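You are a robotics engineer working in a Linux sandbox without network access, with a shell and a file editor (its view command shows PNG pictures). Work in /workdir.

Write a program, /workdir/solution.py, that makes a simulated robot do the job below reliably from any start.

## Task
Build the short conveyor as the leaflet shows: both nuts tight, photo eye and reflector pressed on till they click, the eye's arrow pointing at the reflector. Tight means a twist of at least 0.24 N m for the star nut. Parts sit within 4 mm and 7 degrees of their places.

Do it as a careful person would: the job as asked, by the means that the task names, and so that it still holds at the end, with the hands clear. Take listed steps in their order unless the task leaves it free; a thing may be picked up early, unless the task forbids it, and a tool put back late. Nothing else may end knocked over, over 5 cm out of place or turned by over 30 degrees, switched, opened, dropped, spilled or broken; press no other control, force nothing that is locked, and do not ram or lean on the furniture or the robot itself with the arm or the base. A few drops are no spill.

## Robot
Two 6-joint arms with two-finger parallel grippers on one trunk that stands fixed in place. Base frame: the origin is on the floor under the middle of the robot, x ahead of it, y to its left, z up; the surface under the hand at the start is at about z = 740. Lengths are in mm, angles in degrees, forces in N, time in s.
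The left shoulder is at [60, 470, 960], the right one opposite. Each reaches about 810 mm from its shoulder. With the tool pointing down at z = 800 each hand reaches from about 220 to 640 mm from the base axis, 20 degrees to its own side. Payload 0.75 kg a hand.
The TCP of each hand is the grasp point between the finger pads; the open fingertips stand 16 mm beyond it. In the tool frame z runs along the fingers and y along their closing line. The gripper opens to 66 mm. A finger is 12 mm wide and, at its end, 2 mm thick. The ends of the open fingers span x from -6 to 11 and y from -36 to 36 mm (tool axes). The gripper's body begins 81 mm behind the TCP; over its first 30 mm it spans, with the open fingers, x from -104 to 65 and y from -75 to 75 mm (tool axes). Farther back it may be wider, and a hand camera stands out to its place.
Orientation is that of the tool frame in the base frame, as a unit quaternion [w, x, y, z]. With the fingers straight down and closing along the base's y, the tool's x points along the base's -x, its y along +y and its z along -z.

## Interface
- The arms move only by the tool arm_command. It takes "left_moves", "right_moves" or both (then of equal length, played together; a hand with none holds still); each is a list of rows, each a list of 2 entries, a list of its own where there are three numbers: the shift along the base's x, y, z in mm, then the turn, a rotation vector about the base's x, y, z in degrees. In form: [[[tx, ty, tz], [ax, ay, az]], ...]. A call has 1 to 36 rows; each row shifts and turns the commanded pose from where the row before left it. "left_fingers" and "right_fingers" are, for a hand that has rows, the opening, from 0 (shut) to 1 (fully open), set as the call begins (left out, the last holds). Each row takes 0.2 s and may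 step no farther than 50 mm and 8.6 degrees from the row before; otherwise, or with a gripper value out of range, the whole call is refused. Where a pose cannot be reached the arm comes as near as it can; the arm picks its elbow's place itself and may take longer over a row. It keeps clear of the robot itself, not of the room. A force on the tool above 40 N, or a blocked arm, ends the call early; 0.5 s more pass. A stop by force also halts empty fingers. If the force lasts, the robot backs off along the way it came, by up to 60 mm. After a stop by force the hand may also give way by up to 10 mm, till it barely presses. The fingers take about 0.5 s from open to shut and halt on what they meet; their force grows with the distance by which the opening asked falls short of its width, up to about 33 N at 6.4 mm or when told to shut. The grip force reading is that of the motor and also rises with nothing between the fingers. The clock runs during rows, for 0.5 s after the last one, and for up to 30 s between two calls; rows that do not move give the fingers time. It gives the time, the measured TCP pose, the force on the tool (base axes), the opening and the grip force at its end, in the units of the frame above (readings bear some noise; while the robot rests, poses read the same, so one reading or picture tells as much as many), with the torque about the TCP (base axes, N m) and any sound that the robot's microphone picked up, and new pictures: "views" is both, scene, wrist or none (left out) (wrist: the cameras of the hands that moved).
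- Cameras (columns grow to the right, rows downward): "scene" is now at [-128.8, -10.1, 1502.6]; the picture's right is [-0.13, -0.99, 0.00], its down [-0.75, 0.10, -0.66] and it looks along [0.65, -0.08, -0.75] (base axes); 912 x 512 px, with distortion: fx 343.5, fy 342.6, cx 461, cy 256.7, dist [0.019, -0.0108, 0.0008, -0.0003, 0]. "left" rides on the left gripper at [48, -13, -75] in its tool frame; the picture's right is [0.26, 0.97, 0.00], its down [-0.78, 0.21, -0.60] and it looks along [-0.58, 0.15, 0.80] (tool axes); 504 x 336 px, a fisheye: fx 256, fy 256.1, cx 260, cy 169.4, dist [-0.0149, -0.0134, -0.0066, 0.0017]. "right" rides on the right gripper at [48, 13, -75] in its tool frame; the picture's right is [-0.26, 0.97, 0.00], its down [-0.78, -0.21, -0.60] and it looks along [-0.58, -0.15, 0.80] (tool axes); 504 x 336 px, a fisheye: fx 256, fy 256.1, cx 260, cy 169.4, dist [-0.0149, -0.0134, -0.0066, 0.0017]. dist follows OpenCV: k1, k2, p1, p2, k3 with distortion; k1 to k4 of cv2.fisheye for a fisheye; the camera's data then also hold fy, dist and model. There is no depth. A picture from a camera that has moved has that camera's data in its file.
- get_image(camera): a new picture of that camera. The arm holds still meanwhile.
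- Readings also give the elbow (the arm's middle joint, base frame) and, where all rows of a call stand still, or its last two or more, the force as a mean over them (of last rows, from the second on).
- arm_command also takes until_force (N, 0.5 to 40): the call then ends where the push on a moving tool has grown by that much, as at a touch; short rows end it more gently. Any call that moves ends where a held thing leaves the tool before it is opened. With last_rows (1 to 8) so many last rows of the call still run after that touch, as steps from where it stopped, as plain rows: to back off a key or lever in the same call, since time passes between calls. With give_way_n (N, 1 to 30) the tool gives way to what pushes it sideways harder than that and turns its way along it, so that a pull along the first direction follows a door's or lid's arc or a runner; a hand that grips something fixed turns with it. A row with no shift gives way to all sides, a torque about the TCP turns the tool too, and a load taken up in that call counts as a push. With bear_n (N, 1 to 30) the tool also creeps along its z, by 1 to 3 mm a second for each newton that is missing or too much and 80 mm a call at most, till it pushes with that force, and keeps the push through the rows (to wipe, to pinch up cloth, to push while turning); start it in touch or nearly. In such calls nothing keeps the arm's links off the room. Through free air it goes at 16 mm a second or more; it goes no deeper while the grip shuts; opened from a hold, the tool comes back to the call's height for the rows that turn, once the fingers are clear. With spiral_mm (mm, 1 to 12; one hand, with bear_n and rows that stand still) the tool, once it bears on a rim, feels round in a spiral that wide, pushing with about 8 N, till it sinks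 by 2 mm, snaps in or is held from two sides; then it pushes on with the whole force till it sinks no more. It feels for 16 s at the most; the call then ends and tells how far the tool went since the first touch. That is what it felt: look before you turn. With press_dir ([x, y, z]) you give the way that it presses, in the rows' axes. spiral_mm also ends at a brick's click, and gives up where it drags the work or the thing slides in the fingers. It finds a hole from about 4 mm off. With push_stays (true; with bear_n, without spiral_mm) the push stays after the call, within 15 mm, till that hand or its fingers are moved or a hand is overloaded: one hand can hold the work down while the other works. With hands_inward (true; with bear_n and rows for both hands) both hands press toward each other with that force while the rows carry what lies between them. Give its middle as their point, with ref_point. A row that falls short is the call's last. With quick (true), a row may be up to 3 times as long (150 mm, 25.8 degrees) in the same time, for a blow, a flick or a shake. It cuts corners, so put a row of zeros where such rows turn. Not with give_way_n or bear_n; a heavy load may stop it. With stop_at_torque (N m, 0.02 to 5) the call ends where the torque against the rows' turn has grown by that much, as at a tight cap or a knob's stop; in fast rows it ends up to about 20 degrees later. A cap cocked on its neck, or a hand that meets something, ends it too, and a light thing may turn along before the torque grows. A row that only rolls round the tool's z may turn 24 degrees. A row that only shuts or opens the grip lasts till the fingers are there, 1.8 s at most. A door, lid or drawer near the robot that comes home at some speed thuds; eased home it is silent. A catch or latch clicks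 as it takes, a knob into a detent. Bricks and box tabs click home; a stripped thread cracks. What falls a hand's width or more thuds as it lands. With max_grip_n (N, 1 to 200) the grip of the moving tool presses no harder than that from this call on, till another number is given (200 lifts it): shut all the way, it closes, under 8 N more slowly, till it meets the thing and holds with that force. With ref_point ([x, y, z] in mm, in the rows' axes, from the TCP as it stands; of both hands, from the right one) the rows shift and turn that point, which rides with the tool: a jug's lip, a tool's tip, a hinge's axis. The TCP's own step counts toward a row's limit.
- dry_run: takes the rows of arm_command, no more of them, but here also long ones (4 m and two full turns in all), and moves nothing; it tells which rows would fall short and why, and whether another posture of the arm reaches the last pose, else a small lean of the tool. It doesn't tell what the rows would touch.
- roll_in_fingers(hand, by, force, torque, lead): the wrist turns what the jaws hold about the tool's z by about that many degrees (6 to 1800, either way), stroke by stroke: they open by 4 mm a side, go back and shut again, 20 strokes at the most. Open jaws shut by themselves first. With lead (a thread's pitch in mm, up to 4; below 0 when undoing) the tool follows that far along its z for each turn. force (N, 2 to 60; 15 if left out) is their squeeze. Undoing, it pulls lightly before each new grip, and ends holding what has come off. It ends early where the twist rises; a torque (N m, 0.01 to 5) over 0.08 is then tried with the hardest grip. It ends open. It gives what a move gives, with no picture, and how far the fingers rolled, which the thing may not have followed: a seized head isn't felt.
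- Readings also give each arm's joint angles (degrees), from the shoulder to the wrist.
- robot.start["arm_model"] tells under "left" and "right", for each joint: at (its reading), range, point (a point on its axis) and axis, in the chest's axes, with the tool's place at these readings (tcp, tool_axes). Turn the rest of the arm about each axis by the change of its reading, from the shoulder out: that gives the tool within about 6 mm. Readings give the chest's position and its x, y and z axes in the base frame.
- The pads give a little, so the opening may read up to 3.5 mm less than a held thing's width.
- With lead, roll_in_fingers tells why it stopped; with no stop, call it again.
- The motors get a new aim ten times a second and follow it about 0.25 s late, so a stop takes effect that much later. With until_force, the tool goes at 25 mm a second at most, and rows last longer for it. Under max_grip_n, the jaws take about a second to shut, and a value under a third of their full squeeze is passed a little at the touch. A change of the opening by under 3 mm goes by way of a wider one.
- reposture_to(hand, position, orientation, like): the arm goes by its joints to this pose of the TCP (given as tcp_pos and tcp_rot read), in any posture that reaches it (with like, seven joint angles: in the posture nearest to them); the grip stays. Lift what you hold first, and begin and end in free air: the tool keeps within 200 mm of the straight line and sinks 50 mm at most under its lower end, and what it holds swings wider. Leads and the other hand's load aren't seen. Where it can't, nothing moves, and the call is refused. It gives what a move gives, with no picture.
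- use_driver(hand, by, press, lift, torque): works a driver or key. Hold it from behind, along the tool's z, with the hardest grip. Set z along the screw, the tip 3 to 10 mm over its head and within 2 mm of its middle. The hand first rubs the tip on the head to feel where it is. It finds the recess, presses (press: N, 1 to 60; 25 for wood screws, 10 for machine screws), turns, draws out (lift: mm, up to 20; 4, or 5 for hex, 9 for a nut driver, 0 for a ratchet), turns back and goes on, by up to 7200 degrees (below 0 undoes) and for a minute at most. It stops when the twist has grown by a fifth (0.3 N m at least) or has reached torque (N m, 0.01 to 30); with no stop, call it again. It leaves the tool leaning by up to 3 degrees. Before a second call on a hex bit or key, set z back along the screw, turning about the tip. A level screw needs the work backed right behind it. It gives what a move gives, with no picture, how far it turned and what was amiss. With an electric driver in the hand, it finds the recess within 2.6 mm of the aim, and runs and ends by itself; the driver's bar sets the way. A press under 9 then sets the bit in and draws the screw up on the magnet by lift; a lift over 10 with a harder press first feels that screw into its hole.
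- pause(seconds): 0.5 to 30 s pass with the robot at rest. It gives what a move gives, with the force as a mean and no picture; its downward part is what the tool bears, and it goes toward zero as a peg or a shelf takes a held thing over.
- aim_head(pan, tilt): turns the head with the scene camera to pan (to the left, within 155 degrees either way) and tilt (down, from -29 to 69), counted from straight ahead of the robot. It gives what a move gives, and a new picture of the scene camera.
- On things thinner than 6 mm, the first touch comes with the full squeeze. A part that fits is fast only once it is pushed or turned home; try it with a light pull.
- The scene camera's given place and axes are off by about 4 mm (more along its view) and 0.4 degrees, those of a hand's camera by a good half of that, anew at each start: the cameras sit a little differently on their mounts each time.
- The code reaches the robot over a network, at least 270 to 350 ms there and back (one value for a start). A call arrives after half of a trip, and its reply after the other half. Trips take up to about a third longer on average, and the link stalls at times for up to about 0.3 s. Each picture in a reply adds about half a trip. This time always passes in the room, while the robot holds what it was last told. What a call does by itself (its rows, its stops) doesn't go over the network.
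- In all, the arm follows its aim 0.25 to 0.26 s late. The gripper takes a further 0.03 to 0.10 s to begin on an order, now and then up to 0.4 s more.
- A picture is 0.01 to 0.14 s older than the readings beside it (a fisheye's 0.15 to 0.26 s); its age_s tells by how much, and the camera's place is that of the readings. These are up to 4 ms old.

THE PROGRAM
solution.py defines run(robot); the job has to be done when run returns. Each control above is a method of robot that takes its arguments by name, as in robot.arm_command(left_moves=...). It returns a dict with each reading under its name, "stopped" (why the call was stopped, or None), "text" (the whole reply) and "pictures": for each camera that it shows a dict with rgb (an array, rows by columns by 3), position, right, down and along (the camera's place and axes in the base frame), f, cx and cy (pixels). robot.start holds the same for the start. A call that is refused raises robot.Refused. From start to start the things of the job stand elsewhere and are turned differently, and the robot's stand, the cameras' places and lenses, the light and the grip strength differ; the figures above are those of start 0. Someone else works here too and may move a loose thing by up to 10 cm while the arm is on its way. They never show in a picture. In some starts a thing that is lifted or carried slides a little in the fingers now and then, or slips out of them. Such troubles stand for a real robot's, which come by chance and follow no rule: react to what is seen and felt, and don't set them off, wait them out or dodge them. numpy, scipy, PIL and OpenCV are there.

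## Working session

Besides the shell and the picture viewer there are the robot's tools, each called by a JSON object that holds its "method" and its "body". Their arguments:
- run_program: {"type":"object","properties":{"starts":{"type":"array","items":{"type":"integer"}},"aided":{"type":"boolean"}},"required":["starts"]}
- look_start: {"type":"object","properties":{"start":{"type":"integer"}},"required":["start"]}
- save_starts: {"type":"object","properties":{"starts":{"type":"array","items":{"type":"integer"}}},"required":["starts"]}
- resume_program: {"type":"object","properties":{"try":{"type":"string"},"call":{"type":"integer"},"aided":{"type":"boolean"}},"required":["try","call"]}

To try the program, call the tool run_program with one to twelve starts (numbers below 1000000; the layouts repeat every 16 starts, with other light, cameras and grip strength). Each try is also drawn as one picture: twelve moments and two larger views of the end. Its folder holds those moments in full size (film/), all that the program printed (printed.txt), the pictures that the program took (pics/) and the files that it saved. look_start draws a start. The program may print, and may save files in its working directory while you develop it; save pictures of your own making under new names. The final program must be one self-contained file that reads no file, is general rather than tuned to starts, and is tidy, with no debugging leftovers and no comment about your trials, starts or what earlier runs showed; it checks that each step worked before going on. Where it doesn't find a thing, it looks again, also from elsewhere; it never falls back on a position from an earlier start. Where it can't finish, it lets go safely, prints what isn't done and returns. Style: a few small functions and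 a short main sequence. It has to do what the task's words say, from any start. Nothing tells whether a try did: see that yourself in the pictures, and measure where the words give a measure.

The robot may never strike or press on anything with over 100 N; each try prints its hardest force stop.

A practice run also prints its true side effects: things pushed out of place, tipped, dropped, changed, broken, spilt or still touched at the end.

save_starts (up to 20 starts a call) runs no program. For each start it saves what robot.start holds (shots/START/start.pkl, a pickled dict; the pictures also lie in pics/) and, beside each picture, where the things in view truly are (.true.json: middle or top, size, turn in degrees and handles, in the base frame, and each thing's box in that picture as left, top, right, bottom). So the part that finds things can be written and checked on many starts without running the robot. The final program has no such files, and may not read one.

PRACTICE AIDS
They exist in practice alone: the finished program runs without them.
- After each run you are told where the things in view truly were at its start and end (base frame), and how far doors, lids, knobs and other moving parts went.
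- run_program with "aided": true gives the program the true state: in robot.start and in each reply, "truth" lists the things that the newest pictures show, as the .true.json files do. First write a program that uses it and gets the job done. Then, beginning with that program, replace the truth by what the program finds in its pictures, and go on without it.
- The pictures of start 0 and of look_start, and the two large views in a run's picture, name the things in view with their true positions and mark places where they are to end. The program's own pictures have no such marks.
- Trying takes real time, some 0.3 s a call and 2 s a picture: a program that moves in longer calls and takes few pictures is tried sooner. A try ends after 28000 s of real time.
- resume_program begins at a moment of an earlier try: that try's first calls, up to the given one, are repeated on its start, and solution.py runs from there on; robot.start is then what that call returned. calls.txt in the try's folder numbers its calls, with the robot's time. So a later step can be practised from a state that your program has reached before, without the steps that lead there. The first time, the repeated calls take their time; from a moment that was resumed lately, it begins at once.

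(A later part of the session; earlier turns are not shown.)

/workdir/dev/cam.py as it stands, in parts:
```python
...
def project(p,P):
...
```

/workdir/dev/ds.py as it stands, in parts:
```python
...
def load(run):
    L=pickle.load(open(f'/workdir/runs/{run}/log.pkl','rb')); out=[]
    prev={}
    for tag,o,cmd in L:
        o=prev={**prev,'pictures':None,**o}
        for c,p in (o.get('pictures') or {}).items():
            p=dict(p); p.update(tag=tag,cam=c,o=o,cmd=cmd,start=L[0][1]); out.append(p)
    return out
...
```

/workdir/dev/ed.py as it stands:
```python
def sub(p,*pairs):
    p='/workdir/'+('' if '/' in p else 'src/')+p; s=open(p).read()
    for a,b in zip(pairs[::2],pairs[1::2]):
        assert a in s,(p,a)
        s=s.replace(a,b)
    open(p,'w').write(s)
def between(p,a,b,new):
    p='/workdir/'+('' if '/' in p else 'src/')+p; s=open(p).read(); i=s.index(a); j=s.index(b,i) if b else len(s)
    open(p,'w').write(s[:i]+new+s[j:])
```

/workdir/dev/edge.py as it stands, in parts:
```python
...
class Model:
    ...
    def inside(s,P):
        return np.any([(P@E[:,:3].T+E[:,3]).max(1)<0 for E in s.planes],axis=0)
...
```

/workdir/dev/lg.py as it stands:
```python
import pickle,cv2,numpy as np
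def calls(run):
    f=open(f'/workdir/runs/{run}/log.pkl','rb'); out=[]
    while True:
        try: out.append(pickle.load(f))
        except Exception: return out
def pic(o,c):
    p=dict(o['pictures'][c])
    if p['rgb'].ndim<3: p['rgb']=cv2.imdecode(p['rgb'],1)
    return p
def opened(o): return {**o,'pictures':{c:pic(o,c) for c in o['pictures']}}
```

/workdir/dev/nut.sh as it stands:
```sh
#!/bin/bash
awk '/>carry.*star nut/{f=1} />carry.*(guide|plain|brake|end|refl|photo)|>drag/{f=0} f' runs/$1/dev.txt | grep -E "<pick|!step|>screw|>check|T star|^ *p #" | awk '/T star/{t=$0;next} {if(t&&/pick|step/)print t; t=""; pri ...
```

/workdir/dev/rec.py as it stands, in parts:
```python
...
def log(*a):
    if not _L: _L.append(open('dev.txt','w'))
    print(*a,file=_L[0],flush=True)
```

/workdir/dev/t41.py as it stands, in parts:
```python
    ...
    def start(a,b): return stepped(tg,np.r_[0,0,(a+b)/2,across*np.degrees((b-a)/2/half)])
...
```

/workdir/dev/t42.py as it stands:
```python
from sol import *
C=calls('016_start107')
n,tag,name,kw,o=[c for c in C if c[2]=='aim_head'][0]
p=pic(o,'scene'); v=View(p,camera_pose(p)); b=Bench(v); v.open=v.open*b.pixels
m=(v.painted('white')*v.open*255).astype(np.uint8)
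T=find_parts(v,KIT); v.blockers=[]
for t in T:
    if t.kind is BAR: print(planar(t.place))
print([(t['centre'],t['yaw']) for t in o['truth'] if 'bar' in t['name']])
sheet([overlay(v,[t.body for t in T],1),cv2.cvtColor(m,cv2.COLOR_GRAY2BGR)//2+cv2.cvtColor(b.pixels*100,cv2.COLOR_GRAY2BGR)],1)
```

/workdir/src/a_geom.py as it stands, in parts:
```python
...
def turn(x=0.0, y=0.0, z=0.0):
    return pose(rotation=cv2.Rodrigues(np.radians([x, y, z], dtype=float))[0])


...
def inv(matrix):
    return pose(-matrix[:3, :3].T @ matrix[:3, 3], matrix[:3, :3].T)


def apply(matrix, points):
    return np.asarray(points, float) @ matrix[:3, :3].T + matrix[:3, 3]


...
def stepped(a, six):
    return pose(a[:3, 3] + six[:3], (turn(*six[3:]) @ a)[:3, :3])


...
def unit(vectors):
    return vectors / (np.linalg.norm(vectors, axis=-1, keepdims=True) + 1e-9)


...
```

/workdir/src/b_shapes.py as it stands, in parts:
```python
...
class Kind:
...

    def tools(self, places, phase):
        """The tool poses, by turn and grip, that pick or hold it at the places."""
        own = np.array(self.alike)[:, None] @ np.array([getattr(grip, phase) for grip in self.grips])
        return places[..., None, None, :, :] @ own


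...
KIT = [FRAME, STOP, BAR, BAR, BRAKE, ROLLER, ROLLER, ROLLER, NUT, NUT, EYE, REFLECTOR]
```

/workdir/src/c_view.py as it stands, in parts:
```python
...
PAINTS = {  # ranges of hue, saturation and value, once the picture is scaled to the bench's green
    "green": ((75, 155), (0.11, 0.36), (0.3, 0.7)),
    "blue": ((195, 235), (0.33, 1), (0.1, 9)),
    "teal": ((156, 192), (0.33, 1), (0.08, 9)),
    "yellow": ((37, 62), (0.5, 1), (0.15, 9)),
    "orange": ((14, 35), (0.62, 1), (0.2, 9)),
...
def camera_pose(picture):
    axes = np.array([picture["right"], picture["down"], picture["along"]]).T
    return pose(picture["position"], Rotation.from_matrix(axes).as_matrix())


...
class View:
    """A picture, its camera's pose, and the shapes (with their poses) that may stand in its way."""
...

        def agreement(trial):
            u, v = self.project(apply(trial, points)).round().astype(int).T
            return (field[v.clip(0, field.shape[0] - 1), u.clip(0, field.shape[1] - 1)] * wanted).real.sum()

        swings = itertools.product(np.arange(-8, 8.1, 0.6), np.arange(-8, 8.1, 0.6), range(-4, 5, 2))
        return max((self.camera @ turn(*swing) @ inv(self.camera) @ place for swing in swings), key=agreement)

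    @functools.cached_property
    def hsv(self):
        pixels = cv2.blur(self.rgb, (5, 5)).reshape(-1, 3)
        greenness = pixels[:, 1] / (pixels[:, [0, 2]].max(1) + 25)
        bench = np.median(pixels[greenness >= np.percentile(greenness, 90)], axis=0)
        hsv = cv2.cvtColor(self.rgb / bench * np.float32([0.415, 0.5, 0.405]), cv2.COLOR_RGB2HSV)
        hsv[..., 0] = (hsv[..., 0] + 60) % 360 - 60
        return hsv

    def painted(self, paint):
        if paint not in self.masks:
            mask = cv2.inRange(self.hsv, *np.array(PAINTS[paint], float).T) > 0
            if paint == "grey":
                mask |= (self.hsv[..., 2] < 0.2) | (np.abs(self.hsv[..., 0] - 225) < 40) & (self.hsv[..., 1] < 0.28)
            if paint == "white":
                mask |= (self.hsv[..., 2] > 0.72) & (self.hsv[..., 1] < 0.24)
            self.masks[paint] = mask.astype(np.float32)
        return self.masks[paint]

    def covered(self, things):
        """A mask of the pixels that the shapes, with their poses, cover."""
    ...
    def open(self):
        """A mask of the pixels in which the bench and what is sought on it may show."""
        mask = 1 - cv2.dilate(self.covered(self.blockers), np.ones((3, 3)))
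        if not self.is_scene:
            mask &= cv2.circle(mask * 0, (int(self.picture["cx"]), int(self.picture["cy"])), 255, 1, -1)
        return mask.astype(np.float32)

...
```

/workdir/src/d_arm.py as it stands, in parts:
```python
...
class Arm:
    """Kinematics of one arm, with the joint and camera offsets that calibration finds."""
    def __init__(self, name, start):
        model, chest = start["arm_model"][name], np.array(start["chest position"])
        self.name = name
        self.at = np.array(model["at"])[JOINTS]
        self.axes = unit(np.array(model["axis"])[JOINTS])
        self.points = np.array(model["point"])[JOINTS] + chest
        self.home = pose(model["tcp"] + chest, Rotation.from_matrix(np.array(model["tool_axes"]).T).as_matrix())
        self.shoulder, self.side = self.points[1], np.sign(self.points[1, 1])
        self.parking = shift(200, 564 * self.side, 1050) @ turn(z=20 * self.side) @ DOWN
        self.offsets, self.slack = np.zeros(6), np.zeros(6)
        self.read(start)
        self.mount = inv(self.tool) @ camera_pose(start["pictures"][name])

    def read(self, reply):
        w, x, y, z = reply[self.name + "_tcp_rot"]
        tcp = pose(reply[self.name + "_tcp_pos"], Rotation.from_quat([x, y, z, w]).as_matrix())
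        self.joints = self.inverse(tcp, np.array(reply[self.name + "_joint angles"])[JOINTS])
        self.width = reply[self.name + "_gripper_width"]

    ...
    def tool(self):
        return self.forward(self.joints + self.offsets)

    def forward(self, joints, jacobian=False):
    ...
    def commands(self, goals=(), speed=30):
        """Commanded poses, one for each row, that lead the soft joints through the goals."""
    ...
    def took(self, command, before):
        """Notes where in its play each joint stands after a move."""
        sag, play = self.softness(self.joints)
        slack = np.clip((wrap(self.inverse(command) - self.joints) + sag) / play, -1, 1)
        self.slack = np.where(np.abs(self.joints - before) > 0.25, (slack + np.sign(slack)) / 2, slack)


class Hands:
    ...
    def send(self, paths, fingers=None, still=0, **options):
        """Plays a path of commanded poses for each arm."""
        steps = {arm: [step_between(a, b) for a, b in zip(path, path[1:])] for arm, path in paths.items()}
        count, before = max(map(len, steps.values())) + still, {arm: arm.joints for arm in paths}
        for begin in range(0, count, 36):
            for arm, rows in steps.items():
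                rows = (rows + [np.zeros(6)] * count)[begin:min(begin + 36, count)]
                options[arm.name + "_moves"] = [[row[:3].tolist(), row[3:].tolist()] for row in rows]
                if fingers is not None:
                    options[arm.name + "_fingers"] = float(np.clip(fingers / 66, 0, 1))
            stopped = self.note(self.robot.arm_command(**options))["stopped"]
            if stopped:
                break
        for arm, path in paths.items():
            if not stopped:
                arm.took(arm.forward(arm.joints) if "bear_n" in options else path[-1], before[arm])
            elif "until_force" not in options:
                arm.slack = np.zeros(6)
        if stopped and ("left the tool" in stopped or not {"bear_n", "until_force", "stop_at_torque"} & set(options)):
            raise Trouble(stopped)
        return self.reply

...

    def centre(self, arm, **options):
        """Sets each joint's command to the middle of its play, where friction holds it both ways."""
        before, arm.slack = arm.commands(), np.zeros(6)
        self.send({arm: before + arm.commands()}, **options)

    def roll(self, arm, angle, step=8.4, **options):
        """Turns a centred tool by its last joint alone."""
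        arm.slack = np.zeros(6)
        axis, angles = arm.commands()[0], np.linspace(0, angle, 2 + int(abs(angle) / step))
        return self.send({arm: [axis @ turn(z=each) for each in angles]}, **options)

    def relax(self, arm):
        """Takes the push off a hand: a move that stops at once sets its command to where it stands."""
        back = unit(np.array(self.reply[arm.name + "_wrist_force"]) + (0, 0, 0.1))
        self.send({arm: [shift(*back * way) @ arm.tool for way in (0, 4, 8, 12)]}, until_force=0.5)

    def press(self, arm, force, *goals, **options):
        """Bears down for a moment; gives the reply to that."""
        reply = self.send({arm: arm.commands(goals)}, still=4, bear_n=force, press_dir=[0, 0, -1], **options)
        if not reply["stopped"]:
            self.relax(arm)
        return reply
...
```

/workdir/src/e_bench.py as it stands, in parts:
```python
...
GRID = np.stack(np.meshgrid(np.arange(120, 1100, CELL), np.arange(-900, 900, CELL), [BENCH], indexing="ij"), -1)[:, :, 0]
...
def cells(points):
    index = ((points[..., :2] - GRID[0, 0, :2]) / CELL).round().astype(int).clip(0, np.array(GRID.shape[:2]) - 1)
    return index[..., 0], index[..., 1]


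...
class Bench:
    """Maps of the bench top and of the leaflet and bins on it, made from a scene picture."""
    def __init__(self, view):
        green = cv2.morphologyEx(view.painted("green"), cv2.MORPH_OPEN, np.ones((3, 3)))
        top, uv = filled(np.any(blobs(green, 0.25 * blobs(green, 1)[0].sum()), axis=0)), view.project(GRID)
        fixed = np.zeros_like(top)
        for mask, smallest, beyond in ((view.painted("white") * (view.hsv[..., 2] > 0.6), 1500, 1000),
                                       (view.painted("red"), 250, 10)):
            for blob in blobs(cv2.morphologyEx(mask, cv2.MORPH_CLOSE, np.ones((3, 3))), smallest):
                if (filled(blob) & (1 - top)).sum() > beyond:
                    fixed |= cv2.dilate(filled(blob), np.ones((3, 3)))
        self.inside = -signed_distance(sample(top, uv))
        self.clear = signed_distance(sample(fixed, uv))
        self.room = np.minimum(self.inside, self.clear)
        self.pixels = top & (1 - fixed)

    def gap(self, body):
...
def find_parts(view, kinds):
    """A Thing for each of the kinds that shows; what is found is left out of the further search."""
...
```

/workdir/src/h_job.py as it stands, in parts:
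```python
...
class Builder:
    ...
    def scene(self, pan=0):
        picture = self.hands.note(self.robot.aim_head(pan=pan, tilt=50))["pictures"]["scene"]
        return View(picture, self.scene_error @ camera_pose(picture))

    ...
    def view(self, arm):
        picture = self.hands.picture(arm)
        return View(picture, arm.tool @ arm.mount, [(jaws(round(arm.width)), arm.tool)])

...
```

View /tmp/a.png

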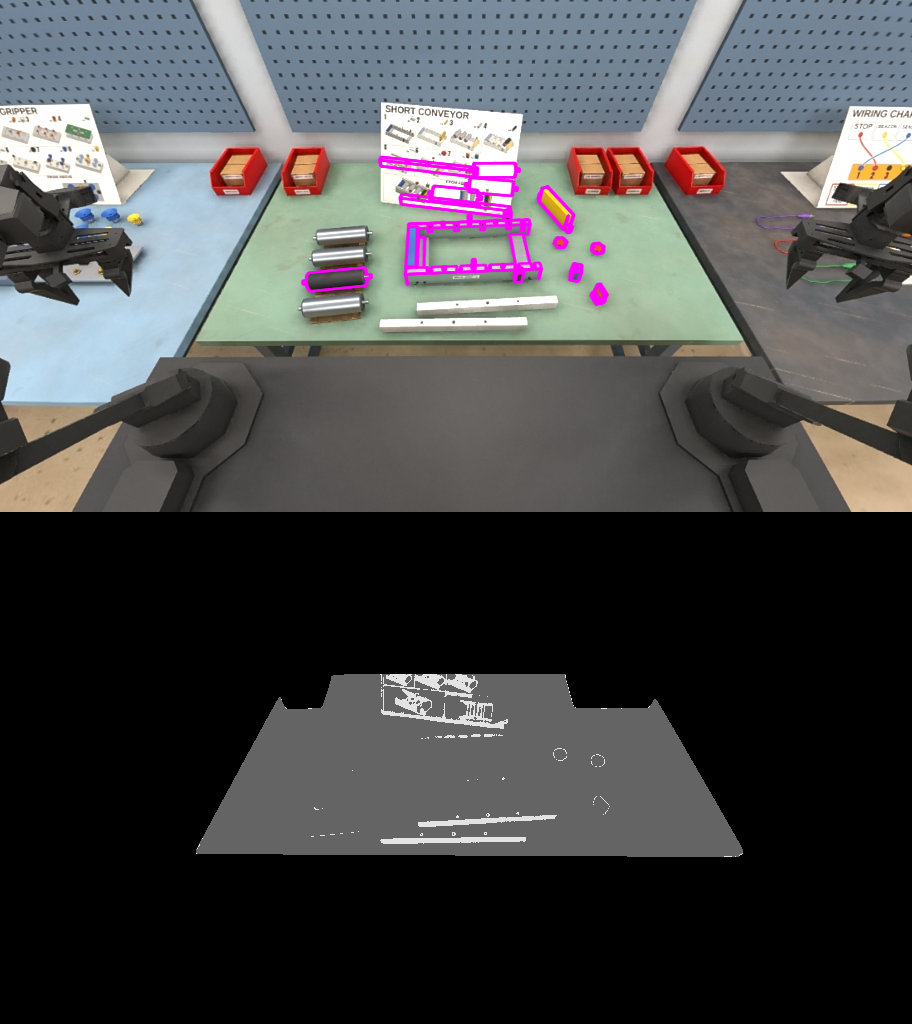

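{"method": "save_starts", "body": {"starts": [200,201,202,203,204,205,206,207,208,209,210,211,212,213,214,215,216,217,218,219]}}

```text
shots/200: start.pkl, pics/000_scene.true.json, pics/000_right.true.json, pics/000_left.true.json
shots/201: start.pkl, pics/000_scene.true.json, pics/000_right.true.json, pics/000_left.true.json
shots/202: start.pkl, pics/000_scene.true.json, pics/000_right.true.json, pics/000_left.true.json
shots/203: start.pkl, pics/000_scene.true.json, pics/000_right.true.json, pics/000_left.true.json
shots/204: start.pkl, pics/000_scene.true.json, pics/000_right.true.json, pics/000_left.true.json
shots/205: start.pkl, pics/000_scene.true.json, pics/000_right.true.json, pics/000_left.true.json
shots/206: start.pkl, pics/000_scene.true.json, pics/000_right.true.json, pics/000_left.true.json
shots/207: start.pkl, pics/000_scene.true.json, pics/000_right.true.json, pics/000_left.true.json
shots/208: start.pkl, pics/000_scene.true.json, pics/000_right.true.json, pics/000_left.true.json
shots/209: start.pkl, pics/000_scene.true.json, pics/000_right.true.json, pics/000_left.true.json
shots/210: start.pkl, pics/000_scene.true.json, pics/000_right.true.json, pics/000_left.true.json
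shots/211: start.pkl, pics/000_scene.true.json, pics/000_right.true.json, pics/000_left.true.json
shots/212: start.pkl, pics/000_scene.true.json, pics/000_right.true.json, pics/000_left.true.json
shots/213: start.pkl, pics/000_scene.true.json, pics/000_right.true.json, pics/000_left.true.json
shots/214: start.pkl, pics/000_scene.true.json, pics/000_right.true.json, pics/000_left.true.json
shots/215: start.pkl, pics/000_scene.true.json, pics/000_right.true.json, pics/000_left.true.json
shots/216: start.pkl, pics/000_scene.true.json, pics/000_right.true.json, pics/000_left.true.json
shots/217: start.pkl, pics/000_scene.true.json, pics/000_right.true.json, pics/000_left.true.json
shots/218: start.pkl, pics/000_scene.true.json, pics/000_right.true.json, pics/000_left.true.json
shots/219: start.pkl, pics/000_scene.true.json, pics/000_right.true.json, pics/000_left.true.json
```

```bash
cd /workdir; ls shots | sort -n | tr '\n' ' '; grep -l "shots" dev/*.py; python3 -c "
import json,glob
f=sorted(glob.glob('shots/200/**/*scene.true.json',recursive=True))[0]; print(f); print(str(json.load(open(f)))[:400])"
```

```text
0 1 2 3 4 5 6 7 8 9 10 11 12 13 14 15 16 17 30 32 33 46 200 201 202 203 204 205 206 207 208 209 210 211 212 213 214 215 216 217 218 219 dev/lay.py
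shots/200/pics/000_scene.true.json
{'time_s': 0.0, 'things': [{'name': 'conveyor frame', 'centre': [547.0, 82.0, 782.0], 'size': [350.0, 232.0, 84.0], 'yaw': -87.0, 'tilt': 0, 'foot_top_z': [740.0, 824.0], 'box': [447, 187, 574, 261]}, {'name': 'plain roller', 'centre': [352.0, 381.0, 769.0], 'size': [48.0, 48.0, 170.0], 'yaw': 7.0, 'tilt': 90, 'foot_top_z': [745.0, 793.0], 'box': [365, 236, 424, 258]}, {'name': 'plain roller', 'ce
```

```bash
cd /workdir/dev; python3 - <<'EOF'
from ed import *
sub('c_view.py','''                mask |= (self.hsv[..., 2] > 0.72) & (self.hsv[..., 1] < 0.24)
''','''                mask |= (self.hsv[..., 2] > 0.72) & (self.hsv[..., 1] < 0.24) | self.glare
''','''    def painted(self, paint):''','''    @functools.cached_property
    def glare(self):
        """A mask of the overexposed pixels, whose colour is lost."""
        return (self.rgb.max(2) > 238) & (self.rgb.min(2) > 205)

    def painted(self, paint):''')
sub('e_bench.py','''view.painted("white") * (view.hsv[..., 2] > 0.6)''','''view.painted("white") * ((view.hsv[..., 2] > 0.6) | view.glare)''')
EOF
cat > t43.py <<'EOF'
from sol import *
ims=[]
for s in sorted(map(int,os.listdir('/workdir/shots'))):
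    st=pickle.load(open(f'/workdir/shots/{s}/start.pkl','rb')); p=st['pictures']['scene']
    T=json.load(open(f'/workdir/shots/{s}/pics/000_scene.true.json'))['things']
    v=View(p,camera_pose(p)); b=Bench(v)
    px=cv2.blur(v.rgb,(5,5)).reshape(-1,3); g=px[:,1]/(px[:,[0,2]].max(1)+25); bc=np.median(px[g>=np.percentile(g,90)],0)
    bad=[(t['name'],round(float(b.clear[cells(np.array(t['centre']))]))) for t in T if ('leaflet' in t['name'] or 'bin' in t['name']) and b.inside[cells(np.array(t['centre']))]>0 and b.clear[cells(np.array(t['centre']))]>0]
    print(s,bc.round(),bad or '',end=' | ')
print({t['name'] for t in T})
EOF
python3 t43.py
```

```text
0 [117. 129. 101.]  | 1 [122. 146. 125.]  | 2 [126. 142. 108.]  | 3 [121. 150. 135.]  | 4 [133. 164. 139.]  | 5 [112. 134. 108.]  | 6 [102. 121.  99.]  | 7 [136. 165. 151.]  | 8 [113. 133. 111.]  | 9 [109. 135. 114.]  | 10 [111. 133. 109.]  | 11 [173. 193. 163.]  | 12 [149. 181. 159.]  | 13 [151. 177. 160.]  | 14 [124. 155. 144.]  | 15 [119. 145. 127.]  | 16 [113. 137. 117.]  | 17 [156. 171. 138.]  | 30 [138. 163. 142.]  | 32 [161. 200. 177.]  | 33 [127. 153. 136.]  | 46 [168. 202. 179.]  | 200 [125. 147. 126.]  | 201 [154. 175. 142.]  | 202 [136. 161. 145.]  | 203 [123. 150. 135.]  | 204 [133. 166. 148.]  | 205 [139. 165. 137.]  | 206 [114. 136. 114.]  | 207 [122. 147. 124.]  | 208 [126. 163. 143.]  | 209 [133. 162. 151.]  | 210 [156. 184. 158.]  | 211 [129. 156. 128.]  | 212 [131. 166. 144.]  | 213 [158. 198. 176.]  | 214 [158. 178. 140.]  | 215 [152. 189. 162.]  | 216 [113. 137. 115.]  | 217 [123. 145. 127.]  | 218 [127. 144. 118.]  | 219 [118. 145. 125.]  | {'brake roller', 'reflector', 'conveyor frame', 'guide bar', 'end stop', 'star nut', 'roller cradle', 'plain roller', 'photo eye'}
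```

```bash
cd /workdir/dev; cat > t44.py <<'EOF'
from sol import *
import pickle
D={}
for lp in sorted(glob.glob('/workdir/runs/*/log.pkl')):
    s=int(lp.split('/')[-2].split('start')[1]); f=open(lp,'rb')
    for i in range(6):
        try: n,tag,name,kw,o=pickle.load(f)
        except Exception: break
        if name=='aim_head' and o.get('truth'): D[s]=o; break
pickle.dump(D,open('scenes.pkl','wb')); print(sorted(D))
EOF
python3 t44.py; cat > t45.py <<'EOF'
from sol import *
from multiprocessing import Pool
cv2.setNumThreads(1)
D=pickle.load(open('scenes.pkl','rb'))
def one(a):
    s,target=a; o=D[s]; p=pic(o,'scene')
    px=cv2.blur(p['rgb'].astype(np.float32),(5,5)).reshape(-1,3); g=px[:,1]/(px[:,[0,2]].max(1)+25); bc=np.median(px[g>=np.percentile(g,90)],0)
    if target is not None:
        if bc[1]>170: return ''
        p['rgb']=(p['rgb']*(np.array(target)/bc)).clip(0,255).astype(np.uint8)
    v=View(p,camera_pose(p)); b=Bench(v); v.open=v.open*b.pixels
    T=find_parts(v,KIT); out=[]
    for t in o['truth']:
        if 'cradle' in t['name']: continue
        c=[x for x in T if x.kind.name in t['name']]
        d=min([np.linalg.norm(x.place[:2,3]-t['centre'][:2])+100*(x.place[2,2]<.5) for x in c],default=999)
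        if d>25: out.append((t['name'],round(d)))
    return f'{s} {bc.round()} {target} {out}\n' if out else ''
if __name__=='__main__':
    with Pool(2) as P: print(''.join(P.map(one,[(s,t) for s in D for t in eval(sys.argv[1])])))
EOF
time python3 t45.py "[None,(165,212,195),(195,212,165),(90,110,100)]"
```

```text
[0, 1, 2, 3, 4, 5, 6, 7, 8, 9, 13, 14, 100, 101, 102, 103, 105, 106, 107, 110]
14 [119. 149. 138.] (165, 212, 195) [('plain roller', 351), ('plain roller', 459), ('plain roller', 524)]
2 [128. 144. 110.] None [('plain roller', 27)]
2 [128. 144. 110.] (165, 212, 195) [('plain roller', 40)]
2 [128. 144. 110.] (195, 212, 165) [('plain roller', 30)]
2 [128. 144. 110.] (90, 110, 100) [('plain roller', 31)]
3 [118. 147. 131.] (165, 212, 195) [('plain roller', 66)]
9 [111. 136. 115.] (165, 212, 195) [('plain roller', 30), ('plain roller', 32)]
100 [110. 128. 109.] (165, 212, 195) [('plain roller', 35), ('plain roller', 48)]
103 [113. 138. 113.] (165, 212, 195) [('plain roller', 28)]
105 [143. 165. 134.] (165, 212, 195) [('plain roller', 32), ('plain roller', 89)]
106 [113. 145. 128.] (165, 212, 195) [('plain roller', 42), ('plain roller', 71)]
110 [120. 147. 125.] (165, 212, 195) [('plain roller', 75)]

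real	4m50.708s
user	9m3.982s
sys	0m1.533s
```

```bash
cd /workdir/dev; python3 - <<'EOF'
from ed import *
between('c_view.py','''    def painted(self, paint):''','''    def covered(''','''    def painted(self, paint):
        if paint not in self.masks:
            hue, saturation, value = cv2.split(self.hsv)
            mask = cv2.inRange(self.hsv, *np.array(PAINTS[paint], float).T) > 0
            if paint == "grey":
                mask |= self.glare | (value < 0.2) | (np.abs(hue - 225) < 40) & (saturation < 0.28)
            if paint == "white":
                mask |= self.glare | (value > 0.72) & (saturation < 0.24)
            self.masks[paint] = mask.astype(np.float32)
        return self.masks[paint]

''')
EOF
time python3 t45.py "[None,(165,212,195)]"
```

```text
14 [119. 149. 138.] (165, 212, 195) [('plain roller', 76)]
2 [128. 144. 110.] None [('plain roller', 27)]

real	2m20.083s
user	4m23.812s
sys	0m0.920s
```

```bash
cd /workdir; for r in runs/016_start1{03,05,09,11,08}; do echo == $r; head -3000 $r/dev.txt | awk '/>fit .*seat[1234] /{f=1} />clear_hands/{f=0} f' | grep -E '^ *(\.|p) #|>lower' | sed -E 's/ +/ /g; s/\[ /[/g; s/ \]/]/g; s/stopped in row.*/STOP/; s/ w [0-9.]+ Mz.*//; s/ F None//' | grep -m1 -B6 -A1 ' p #' | cut -c1-110; done
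```

```text
== runs/016_start103
 . #284 z98 err [-0.8 0. -1.3 0. 0.1 0.2] F [2. -2. 1.]
 . #286 z91 err [-0.4 0.7 -1.1 0.1 0.2 0.] F [-2. 0. 2.]
 . #287 z86 err [-1.2 1.4 -1.9 0.4 0.3 0.2] F [-5. 8. 2.]
 . #288 z83 err [-0.7 0.7 -1.9 0.1 0.1 -0.] F [-8. 11. 2.]
 >lower #288 t790 [481.1 55.7 789.5 94.5 43.]
 . #289 z75 err [0.9 -3.6 4.2 -1. -0.5 -0.2] F [-7. 7. 2.]
 p #290 8 {'spiral_mm': 4} z65.3 d [-5.4 1.9 -13.5] F [-0.78, 2.2, 8.08] went [-8.3, 2.3, -8.3] STOP
 . #291 z58 err [1.4 -0.2 6.2 -2.9 -0.1 3.] F [-15. 16. 13.]
== runs/016_start105
 . #300 z91 err [0.9 -0.4 1.2 -0.1 0. 0.2] F [-6. 8. 1.]
 . #301 z86 err [-0.1 1.4 -1.6 0.2 0. -0.1] F [1. -2. 1.]
 . #302 z83 err [-0.1 -0.5 -0. 0.1 0. -0.3] F [-10. 13. 2.]
 >lower #302 t852 [484.6 34.6 789.3 84.1 42.9]
 . #303 z76 err [0.3 -1.1 3. -0.7 -0.2 0.3] F [1. -2. 4.]
 . #304 z72 err [1.6 -1.7 4.2 -0.7 -0.4 0.1] F [-10. 15. 5.]
 p #305 8 {'spiral_mm': 4} z61.7 d [-8.6 2.2 -14.7] F [-1.15, 2.21, 9.42] went [-11.2, 1.7, -10.7] STOP
 . #306 z55 err [0.6 -0.1 6.8 -2.1 0.2 2.6] F [-3. -3. 9.]
== runs/016_start109
 . #359 z88 err [-0.4 -1. -0. -0.3 -0. -0.2] F [3. -4. 3.]
 . #360 z85 err [-0.6 -0.1 0.4 -0.1 -0.1 -0.1] F [4. -4. 1.]
 >lower #360 t947 [410. 39.1 790.9 97. 23.8]
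 . #361 z78 err [-0. -0.7 2.1 -0.4 -0.3 0.2] F [2. -5. 4.]
 . #362 z73 err [1.6 1.6 1.1 -0. -0.1 0.4] F [-10. 14. 3.]
 . #363 z68 err [2.8 0. 7. -0.3 -0.6 -0.1] F [2. -5. 12.]
 p #364 8 {'spiral_mm': 4} z65.9 d [-12.8 -0. -8.7] F [0.48, 0.04, 8.7] went [-12.7, 0.0, -8.8] STOP
 . #365 z59 err [0.9 -1. 7. -0.2 -0.2 0.4] F [-16. 21. 14.]
== runs/016_start111
 . #259 z100 err [-0.5 0.3 -3.9 0.3 0.5 -0.1] F [1. 0. -14.]
 . #261 z93 err [0.8 -0.4 4.3 -0.5 -0.2 0.1] F [3. -3. 2.]
 . #262 z88 err [-1.4 -0. -0.6 0.1 0.2 -0.] F [-2. 4. 2.]
 . #263 z85 err [-0. 0.4 -0.7 0.3 0.1 0.] F [-11. 13. 4.]
 >lower #263 t715 [483.7 45.8 791.2 79.5 43.6]
 . #264 z78 err [2.2 -0.5 3.8 -0.5 -0.5 0.5] F [0. -2. 4.]
 p #265 8 {'spiral_mm': 4} z74.8 d [0.6 -2.3 -6.6] F [-5.79, 3.83, 10.12] went [-0.2, -1.5, -4.0] STOP
 . #266 z68 err [0.6 -0.1 6.9 -1.9 0.4 1.8] F [-17. 18. 13.]
== runs/016_start108
```

```bash
cd /workdir; for r in runs/016_start1{00,01,04,06,08,09,10,11} runs/015_start{0,1,5} runs/014_start{0,1,5}; do echo == $r; head -3000 $r/dev.txt | awk '/>carry.*star nut/{f=1} />clear_hands/{f=0} f' | grep -E '^ *(\.|p|o) #|T star' | sed -E 's/ +/ /g; s/\[ /[/g; s/ \]/]/g; s/stopped in row.*/STOP/; s/ F None//; s/star nut est-true//' | awk '/^ \./{last=$0} /^ p .* 6 /{print substr(last,1,40); print; k=1; next} /^ o/&&k{print; k=0}' | sed -E "s/\{'spiral_mm': 3\}//; s/F \[[^]]*\]//; s/tilt \[[^]]*\]//" | cut -c1-110 | head -6; done
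```

```text
== runs/016_start100
 . #509 z107 err [0.1 -0.5 0.4 0.1 0.1 -
 p #511 6  z101.2 d [1.9 1.1 -5.8]  went [2.0, 1.0, -4.7] 
 o #513 by 131 z118 d [2.7 2.9 13.9]   w 30.8 Mz 0.03 [(851.0, -129.0)] 
== runs/016_start101
 . #517 z104 err [-0. -0.4 -0.7 -0.1 0. 
 p #519 6  z99.5 d [0.3 0.3 -4.1]  went [0.6, 0.1, -2.5] 
 o #521 by 135 z118 d [2.6 4.4 17.9]   w 30.5 Mz 0.07 [(849.0, 52.0)] 
 . #629 z105 err [-0.1 0.9 2. 0.2 -0.2 -
 p #630 6  z100.6 d [3.2 1.1 -6.2]  went [2.4, 1.5, -2.9] STOP
 o #632 by 129 z100 d [-2.5 -3.8 -0.8]   w 29.7 Mz 0.09 [(831.0, -116.0)] 
== runs/016_start104
 . #489 z105 err [0.3 0.1 -1.4 0. 0.1 -0
 p #491 6  z101.9 d [-0.6 -0.1 -1.4]  went [-0.4, -0.2, -1.2] 
 o #493 by 138 z118 d [3.7 1.3 14.8]   w 30.8 Mz -0.02 [(848.0, 173.0)] 
== runs/016_start106
 . #479 z105 err [-1. 0.1 -1.4 0. 0.2 0.
 p #480 6  z99.8 d [0.6 0.3 -3.4]  went [0.3, 0.2, -2.7] STOP
 o #482 by 144 z98 d [-1. -2.1 -1.5]   w 30.9 Mz 0.05 [(831.0, 166.0)] 
 . #561 z103 err [-0.2 0.6 0.9 0.1 0.1 0
 p #563 6  z100.7 d [-1.1 -1.6 -3.3]  went [-1.0, -1.4, -3.1] 
 o #566 by -194 z103 d [-1.6 0.2 2.8]   w 30.9 Mz 0.04 [(831.0, -1.0)] 
== runs/016_start108
 . #472 z105 err [-0.1 -0.1 0.3 -0.2 0.2
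 p #474 6  z100.9 d [1.8 0.7 -4.7]  went [1.3, 0.7, -2.5] 
 o #476 by 146 z101 d [-2.2 -2.9 -0.3]   w 30.4 Mz 0.13 [(831.0, 167.0)] 
 . #550 z104 err [1.2 -0.3 -0.8 -0.2 -0.
 p #552 6  z100.5 d [-0.2 0.4 -2.9]  went [-0.2, 0.3, -2.9] 
 o #555 by -183 z114 d [3.4 -1.9 13.8]   w 30.4 Mz 0.02 [(845.0, -114.0)] 
== runs/016_start109
 . #645 z104 err [0.5 0.6 -0.9 0.2 0.1 -
 p #646 6  z99.7 d [0.5 0.2 -3.2]  went [0.1, 0.8, -2.2] STOP
 o #648 by 136 z99 d [0.7 1. -0.8]   w 29.9 Mz 0.05 [(831.0, 2.0)] 
 . #719 z104 err [0.2 -0.5 0.6 -0.1 0.2 
 p #721 6  z99.3 d [1.4 -0.9 -5.6]  went [0.9, -0.2, -3.4] 
 o #724 by -178 z100 d [-2.4 0.7 1.]   w 30.7 Mz 0.15 [(831.0, 128.0)] 
== runs/016_start110
 . #525 z103 err [-0.9 -0. -1.3 -0.1 0.3
 p #526 6  z101.0 d [0.3 0.2 -0.2]  went [0.1, 0.1, -0.1] STOP
 o #528 by 133 z101 d [-0.4 -0.4 -0.3]   w 30.6 Mz 0.06 [(830.0, 167.0)] 
== runs/016_start111
 . #518 z105 err [-0.5 0.2 -2.9 0.2 0.1 
 p #519 6  z100.2 d [0.8 0.1 -1.7]  went [0.4, 0.2, -1.7] STOP
 o #521 by 136 z99 d [-2.2 -2.8 -1.4]   w 31.0 Mz 0.13 [(831.0, -73.0)] 
== runs/015_start0
 . #234 z107 err [0.7 -0.8 -0.5 0.2 -0. 
 p #236 6  z103.9 d [0.5 0.2 -2.1]  went [0.6, 0.1, -1.3] 
 o #237 by 150 z103 d [0.5 0.2 -1.2]   w 30.7 Mz 0.06 [(833.0, 93.0)] 
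== runs/015_start1
 . #291 z108 err [0.7 0.1 0.4 0. -0.1 -0
 p #293 6  z104.5 d [-0.2 -0.9 -3.9]  went [-0.6, -0.2, -1.1] 
 o #294 by 141 z103 d [-0.8 -1.1 -1.1]   w 30.5 Mz 0.01 [(833.0, -139.0)] 
== runs/015_start5
 . #286 z106 err [-0.7 -0.7 -0.7 -0.1 0.
 p #287 6  z104.1 d [2.2 0.6 -1.3]  went [0.6, 0.5, -0.7] STOP
 o #288 by 141 z103 d [0.9 1.3 -0.6]   w 30.6 Mz 0.09 [(833.0, 40.0)] 
 . #402 z109 err [0.3 0.3 -1.1 0.2 0.2 -
 p #404 6  z106.8 d [-0.1 1.6 -0.7]  went [0.0, 1.4, -0.7] 
 o #405 by -145 z104 d [-1.9 -0. -2.5]   w 30.9 Mz 0.04 [(833.0, -141.0)] 
== runs/014_start0
== runs/014_start1
== runs/014_start5
```

```bash
cd /workdir/dev; cat > t46.py <<'EOF'
from sol import *
def Z(o,h):
    q=o[h+'_tcp_rot']; return Rotation.from_quat(q[1:]+q[:1]).as_matrix()[:,2]
for run in ('016_start106','016_start101'):
    C=calls(run); arms={h:Arm(h,C[0][4]) for h in('left','right')}
    ax={h:Z(C[0][4],h) for h in arms}; out={h:[] for h in arms}
    for n,tag,name,kw,o in C[1:]:
        for h in arms:
            if h+'_moves' not in kw: continue
            if not o['stopped']:
                for r in kw[h+'_moves']: ax[h]=turn(*r[1])[:3,:3]@ax[h]
            elif 'measured' in o['stopped']: ax[h]=Z(o,h); out[h].append('R')
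            if tag=='survey' and not o['stopped'] and len(kw[h+'_moves'])>8:
                arms[h].read(o); a=arms[h]; side=unit(np.cross((0,0,1),a.tool[:3,3]-a.shoulder)); e=np.degrees(ax[h]-Z(o,h))
                out[h].append('%.1f/%.1f'%(e@side,e@np.cross(side,Z(o,h))))
    for h in arms: print(run,h,' '.join(out[h]))
EOF
python3 t46.py
```

```text
016_start106 left R R R
016_start106 right R R
016_start101 left R R R R
016_start101 right R R R R
```

```bash
cd /workdir/dev; sed -i "s/tag=='survey' and not o\['stopped'\] and len(kw\[h+'_moves'\])>8/not o['stopped'] and abs(o[h+'_tcp_pos'][0]-200)<40 and len(kw[h+'_moves'])>8/" t46.py; python3 t46.py
```

```text
016_start106 left 0.9/0.0 0.8/-1.0 0.8/-0.2 0.8/0.3 0.9/-1.0 2.9/-1.8 0.6/-2.0 0.1/-2.3 0.3/-2.1 0.2/-2.1 0.3/-2.4 R R 1.1/-0.0 1.4/-0.0 R -1.2/0.2 -1.5/2.0
016_start106 right -1.4/-0.3 -1.2/-1.1 -1.2/-0.8 -1.3/0.1 -1.0/0.0 1.6/1.3 3.2/-2.2 0.4/2.3 -0.1/1.6 0.2/2.4 0.6/2.4 R R -0.8/-1.3 0.3/-0.5
016_start101 left 0.7/1.0 0.9/-1.0 0.7/-0.6 0.8/0.7 0.7/0.4 0.7/-2.1 -1.2/-2.7 -1.2/-1.3 -1.2/-1.3 -1.1/-1.3 -0.8/-1.4 R R 1.0/-0.0 1.2/-0.1 R 0.6/1.0 R 0.8/1.4
016_start101 right -1.2/0.2 -1.2/-1.1 -1.1/-0.9 -1.2/0.1 -1.2/0.3 0.3/0.5 1.3/-1.1 0.3/1.7 -0.0/1.0 0.3/1.6 0.3/1.5 0.1/1.5 R -1.1/0.5 -1.3/0.3 R 1.4/-0.9 R R -0.7/-1.7
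```

```bash
cd /workdir/dev; python3 - <<'EOF'
s=open('t46.py').read()
s=s.replace("ax={h:Z(C[0][4],h) for h in arms}","ax={h:arms[h].commands()[0][:3,2] for h in arms}").replace("ax[h]=Z(o,h); out","arms[h].read(o); ax[h]=arms[h].commands()[0][:3,2]; out")
open('t46.py','w').write(s)
EOF
python3 t46.py
```

```text
016_start106 left -0.2/-0.8 -0.3/-1.8 -0.3/-1.0 -0.3/-0.4 -0.2/-1.8 1.6/-2.0 -0.7/-2.1 -1.2/-2.5 -1.0/-2.2 -1.1/-2.2 -1.0/-2.5 R R -0.4/-0.4 -0.2/-0.4 R 0.3/-0.4 0.0/1.4
016_start106 right 0.2/-0.9 0.4/-1.7 0.4/-1.3 0.3/-0.4 0.6/-0.4 2.8/0.1 2.4/-3.7 1.5/1.0 1.3/0.7 1.3/1.1 1.7/1.1 R R 0.3/0.2 1.1/1.2
016_start101 left -0.3/0.1 -0.1/-1.8 -0.3/-1.4 -0.2/-0.1 -0.3/-0.4 -0.3/-2.9 -2.3/-3.4 -2.3/-2.0 -2.4/-2.0 -2.2/-2.0 -2.0/-2.1 R R -0.4/-0.7 -0.2/-0.8 R -0.3/-0.7 R -0.2/-0.2
016_start101 right 0.4/-0.5 0.4/-1.7 0.5/-1.4 0.4/-0.4 0.4/-0.1 2.0/0.0 1.0/-2.7 1.9/1.0 1.6/0.5 1.9/0.9 1.9/0.8 1.6/0.8 R 0.6/-0.2 0.4/-0.4 R -0.2/-0.1 R R 0.3/-0.1
```

```bash
cd /workdir/dev; cp -r ../src ../dev/src_016; python3 - <<'EOF'
from ed import *
sub('d_arm.py',
'''        self.read(start)
        self.mount''','''        self.read(start)
        self.axis = self.commands()[0][:3, 2]  # the z of the commanded pose
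        self.mount''',
'''            if not stopped:
                arm.took(arm.forward(arm.joints) if "bear_n" in options else path[-1], before[arm])
            elif "until_force" not in options:
                arm.slack = np.zeros(6)
''','''            if stopped:
                arm.slack = arm.slack * ("until_force" in options)
                arm.axis = arm.commands()[0][:3, 2]
            else:
                arm.took(arm.forward(arm.joints) if "bear_n" in options else path[-1], before[arm])
                arm.axis = (path[-1] @ inv(path[0]))[:3, :3] @ arm.axis
''')
between('d_arm.py','    def centre(self','    def relax(','''    def roll(self, arm, angle, step=8.4, **options):
        """Turns the tool about its commanded z, so that the last joint alone moves."""
        start, angles = arm.commands()[0], np.linspace(0, angle, 2 + int(abs(angle) / step))
        return self.send({arm: [stepped(start, np.r_[0, 0, 0, each * arm.axis]) for each in angles]}, **options)

    def find_axis(self, arm, angle):
        """Rolls the free hand by a wide angle; its wobble to the side tells the commanded z."""
        side, parts, leans = unit(np.cross((0, 0, 1), arm.tool[:3, 3] - arm.shoulder)), 6, []
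        for _ in range(parts):
            self.roll(arm, angle / parts)
            leans.append(side @ arm.forward(arm.joints)[:3, 2])
        phases = np.radians(angle / parts * np.arange(1 - parts, 1))
        _, aside, ahead = np.linalg.lstsq(np.c_[np.ones(parts), np.cos(phases), np.sin(phases)], leans, rcond=None)[0]
        arm.axis = unit(arm.axis + aside * side + ahead * np.cross(side, arm.axis))

''')
sub('e_bench.py','''        self.pixels = top & (1 - fixed)
''','''
    def confine(self, view):
        """Keeps the search in a scene picture to the free bench top."""
        mask = np.zeros_like(view.open)
        u, v = view.project(GRID[self.room > 0]).round().astype(int).clip(0, np.array(mask.shape[::-1]) - 1).T
        mask[v, u] = 1
        view.open = view.open * cv2.dilate(mask, np.ones((3, 3)))
''')
sub('b_shapes.py','''    def tools(self, places, phase):''','''    def lift(self, place, target):
        """How far the higher end of a part at this place stands over its target."""
        low, high = self.shape.bounds
        ends = (low + high) / 2 + np.outer((-0.5, 0.5), (high - low) * (high - low == max(high - low)))
        return (apply(place, ends) - apply(target, ends))[:, 2].max()

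    def tools(self, places, phase):''')
for f in ('t45.py','t42.py'):
    sub('dev/'+f,'v.open=v.open*b.pixels','b.confine(v)')
EOF
grep -n "pixels" ../src/*.py
```

```text
../src/c_view.py:61:        """The shape's visible edge points, their pixels, the edges' normals there, and their directions."""
../src/c_view.py:134:        pixels = cv2.blur(self.rgb, (5, 5)).reshape(-1, 3)
../src/c_view.py:135:        greenness = pixels[:, 1] / (pixels[:, [0, 2]].max(1) + 25)
../src/c_view.py:136:        bench = np.median(pixels[greenness >= np.percentile(greenness, 90)], axis=0)
../src/c_view.py:143:        """A mask of the overexposed pixels, whose colour is lost."""
../src/c_view.py:158:        """A mask of the pixels that the shapes, with their poses, cover."""
../src/c_view.py:171:        """A mask of the pixels in which the bench and what is sought on it may show."""
../src/e_bench.py:23:    """The connected pieces of a mask with at least so many pixels, the largest first."""
../src/h_job.py:35:        view.open = view.open * bench.pixels
../src/h_job.py:54:        view.open = view.open * layout.bench.pixels
```

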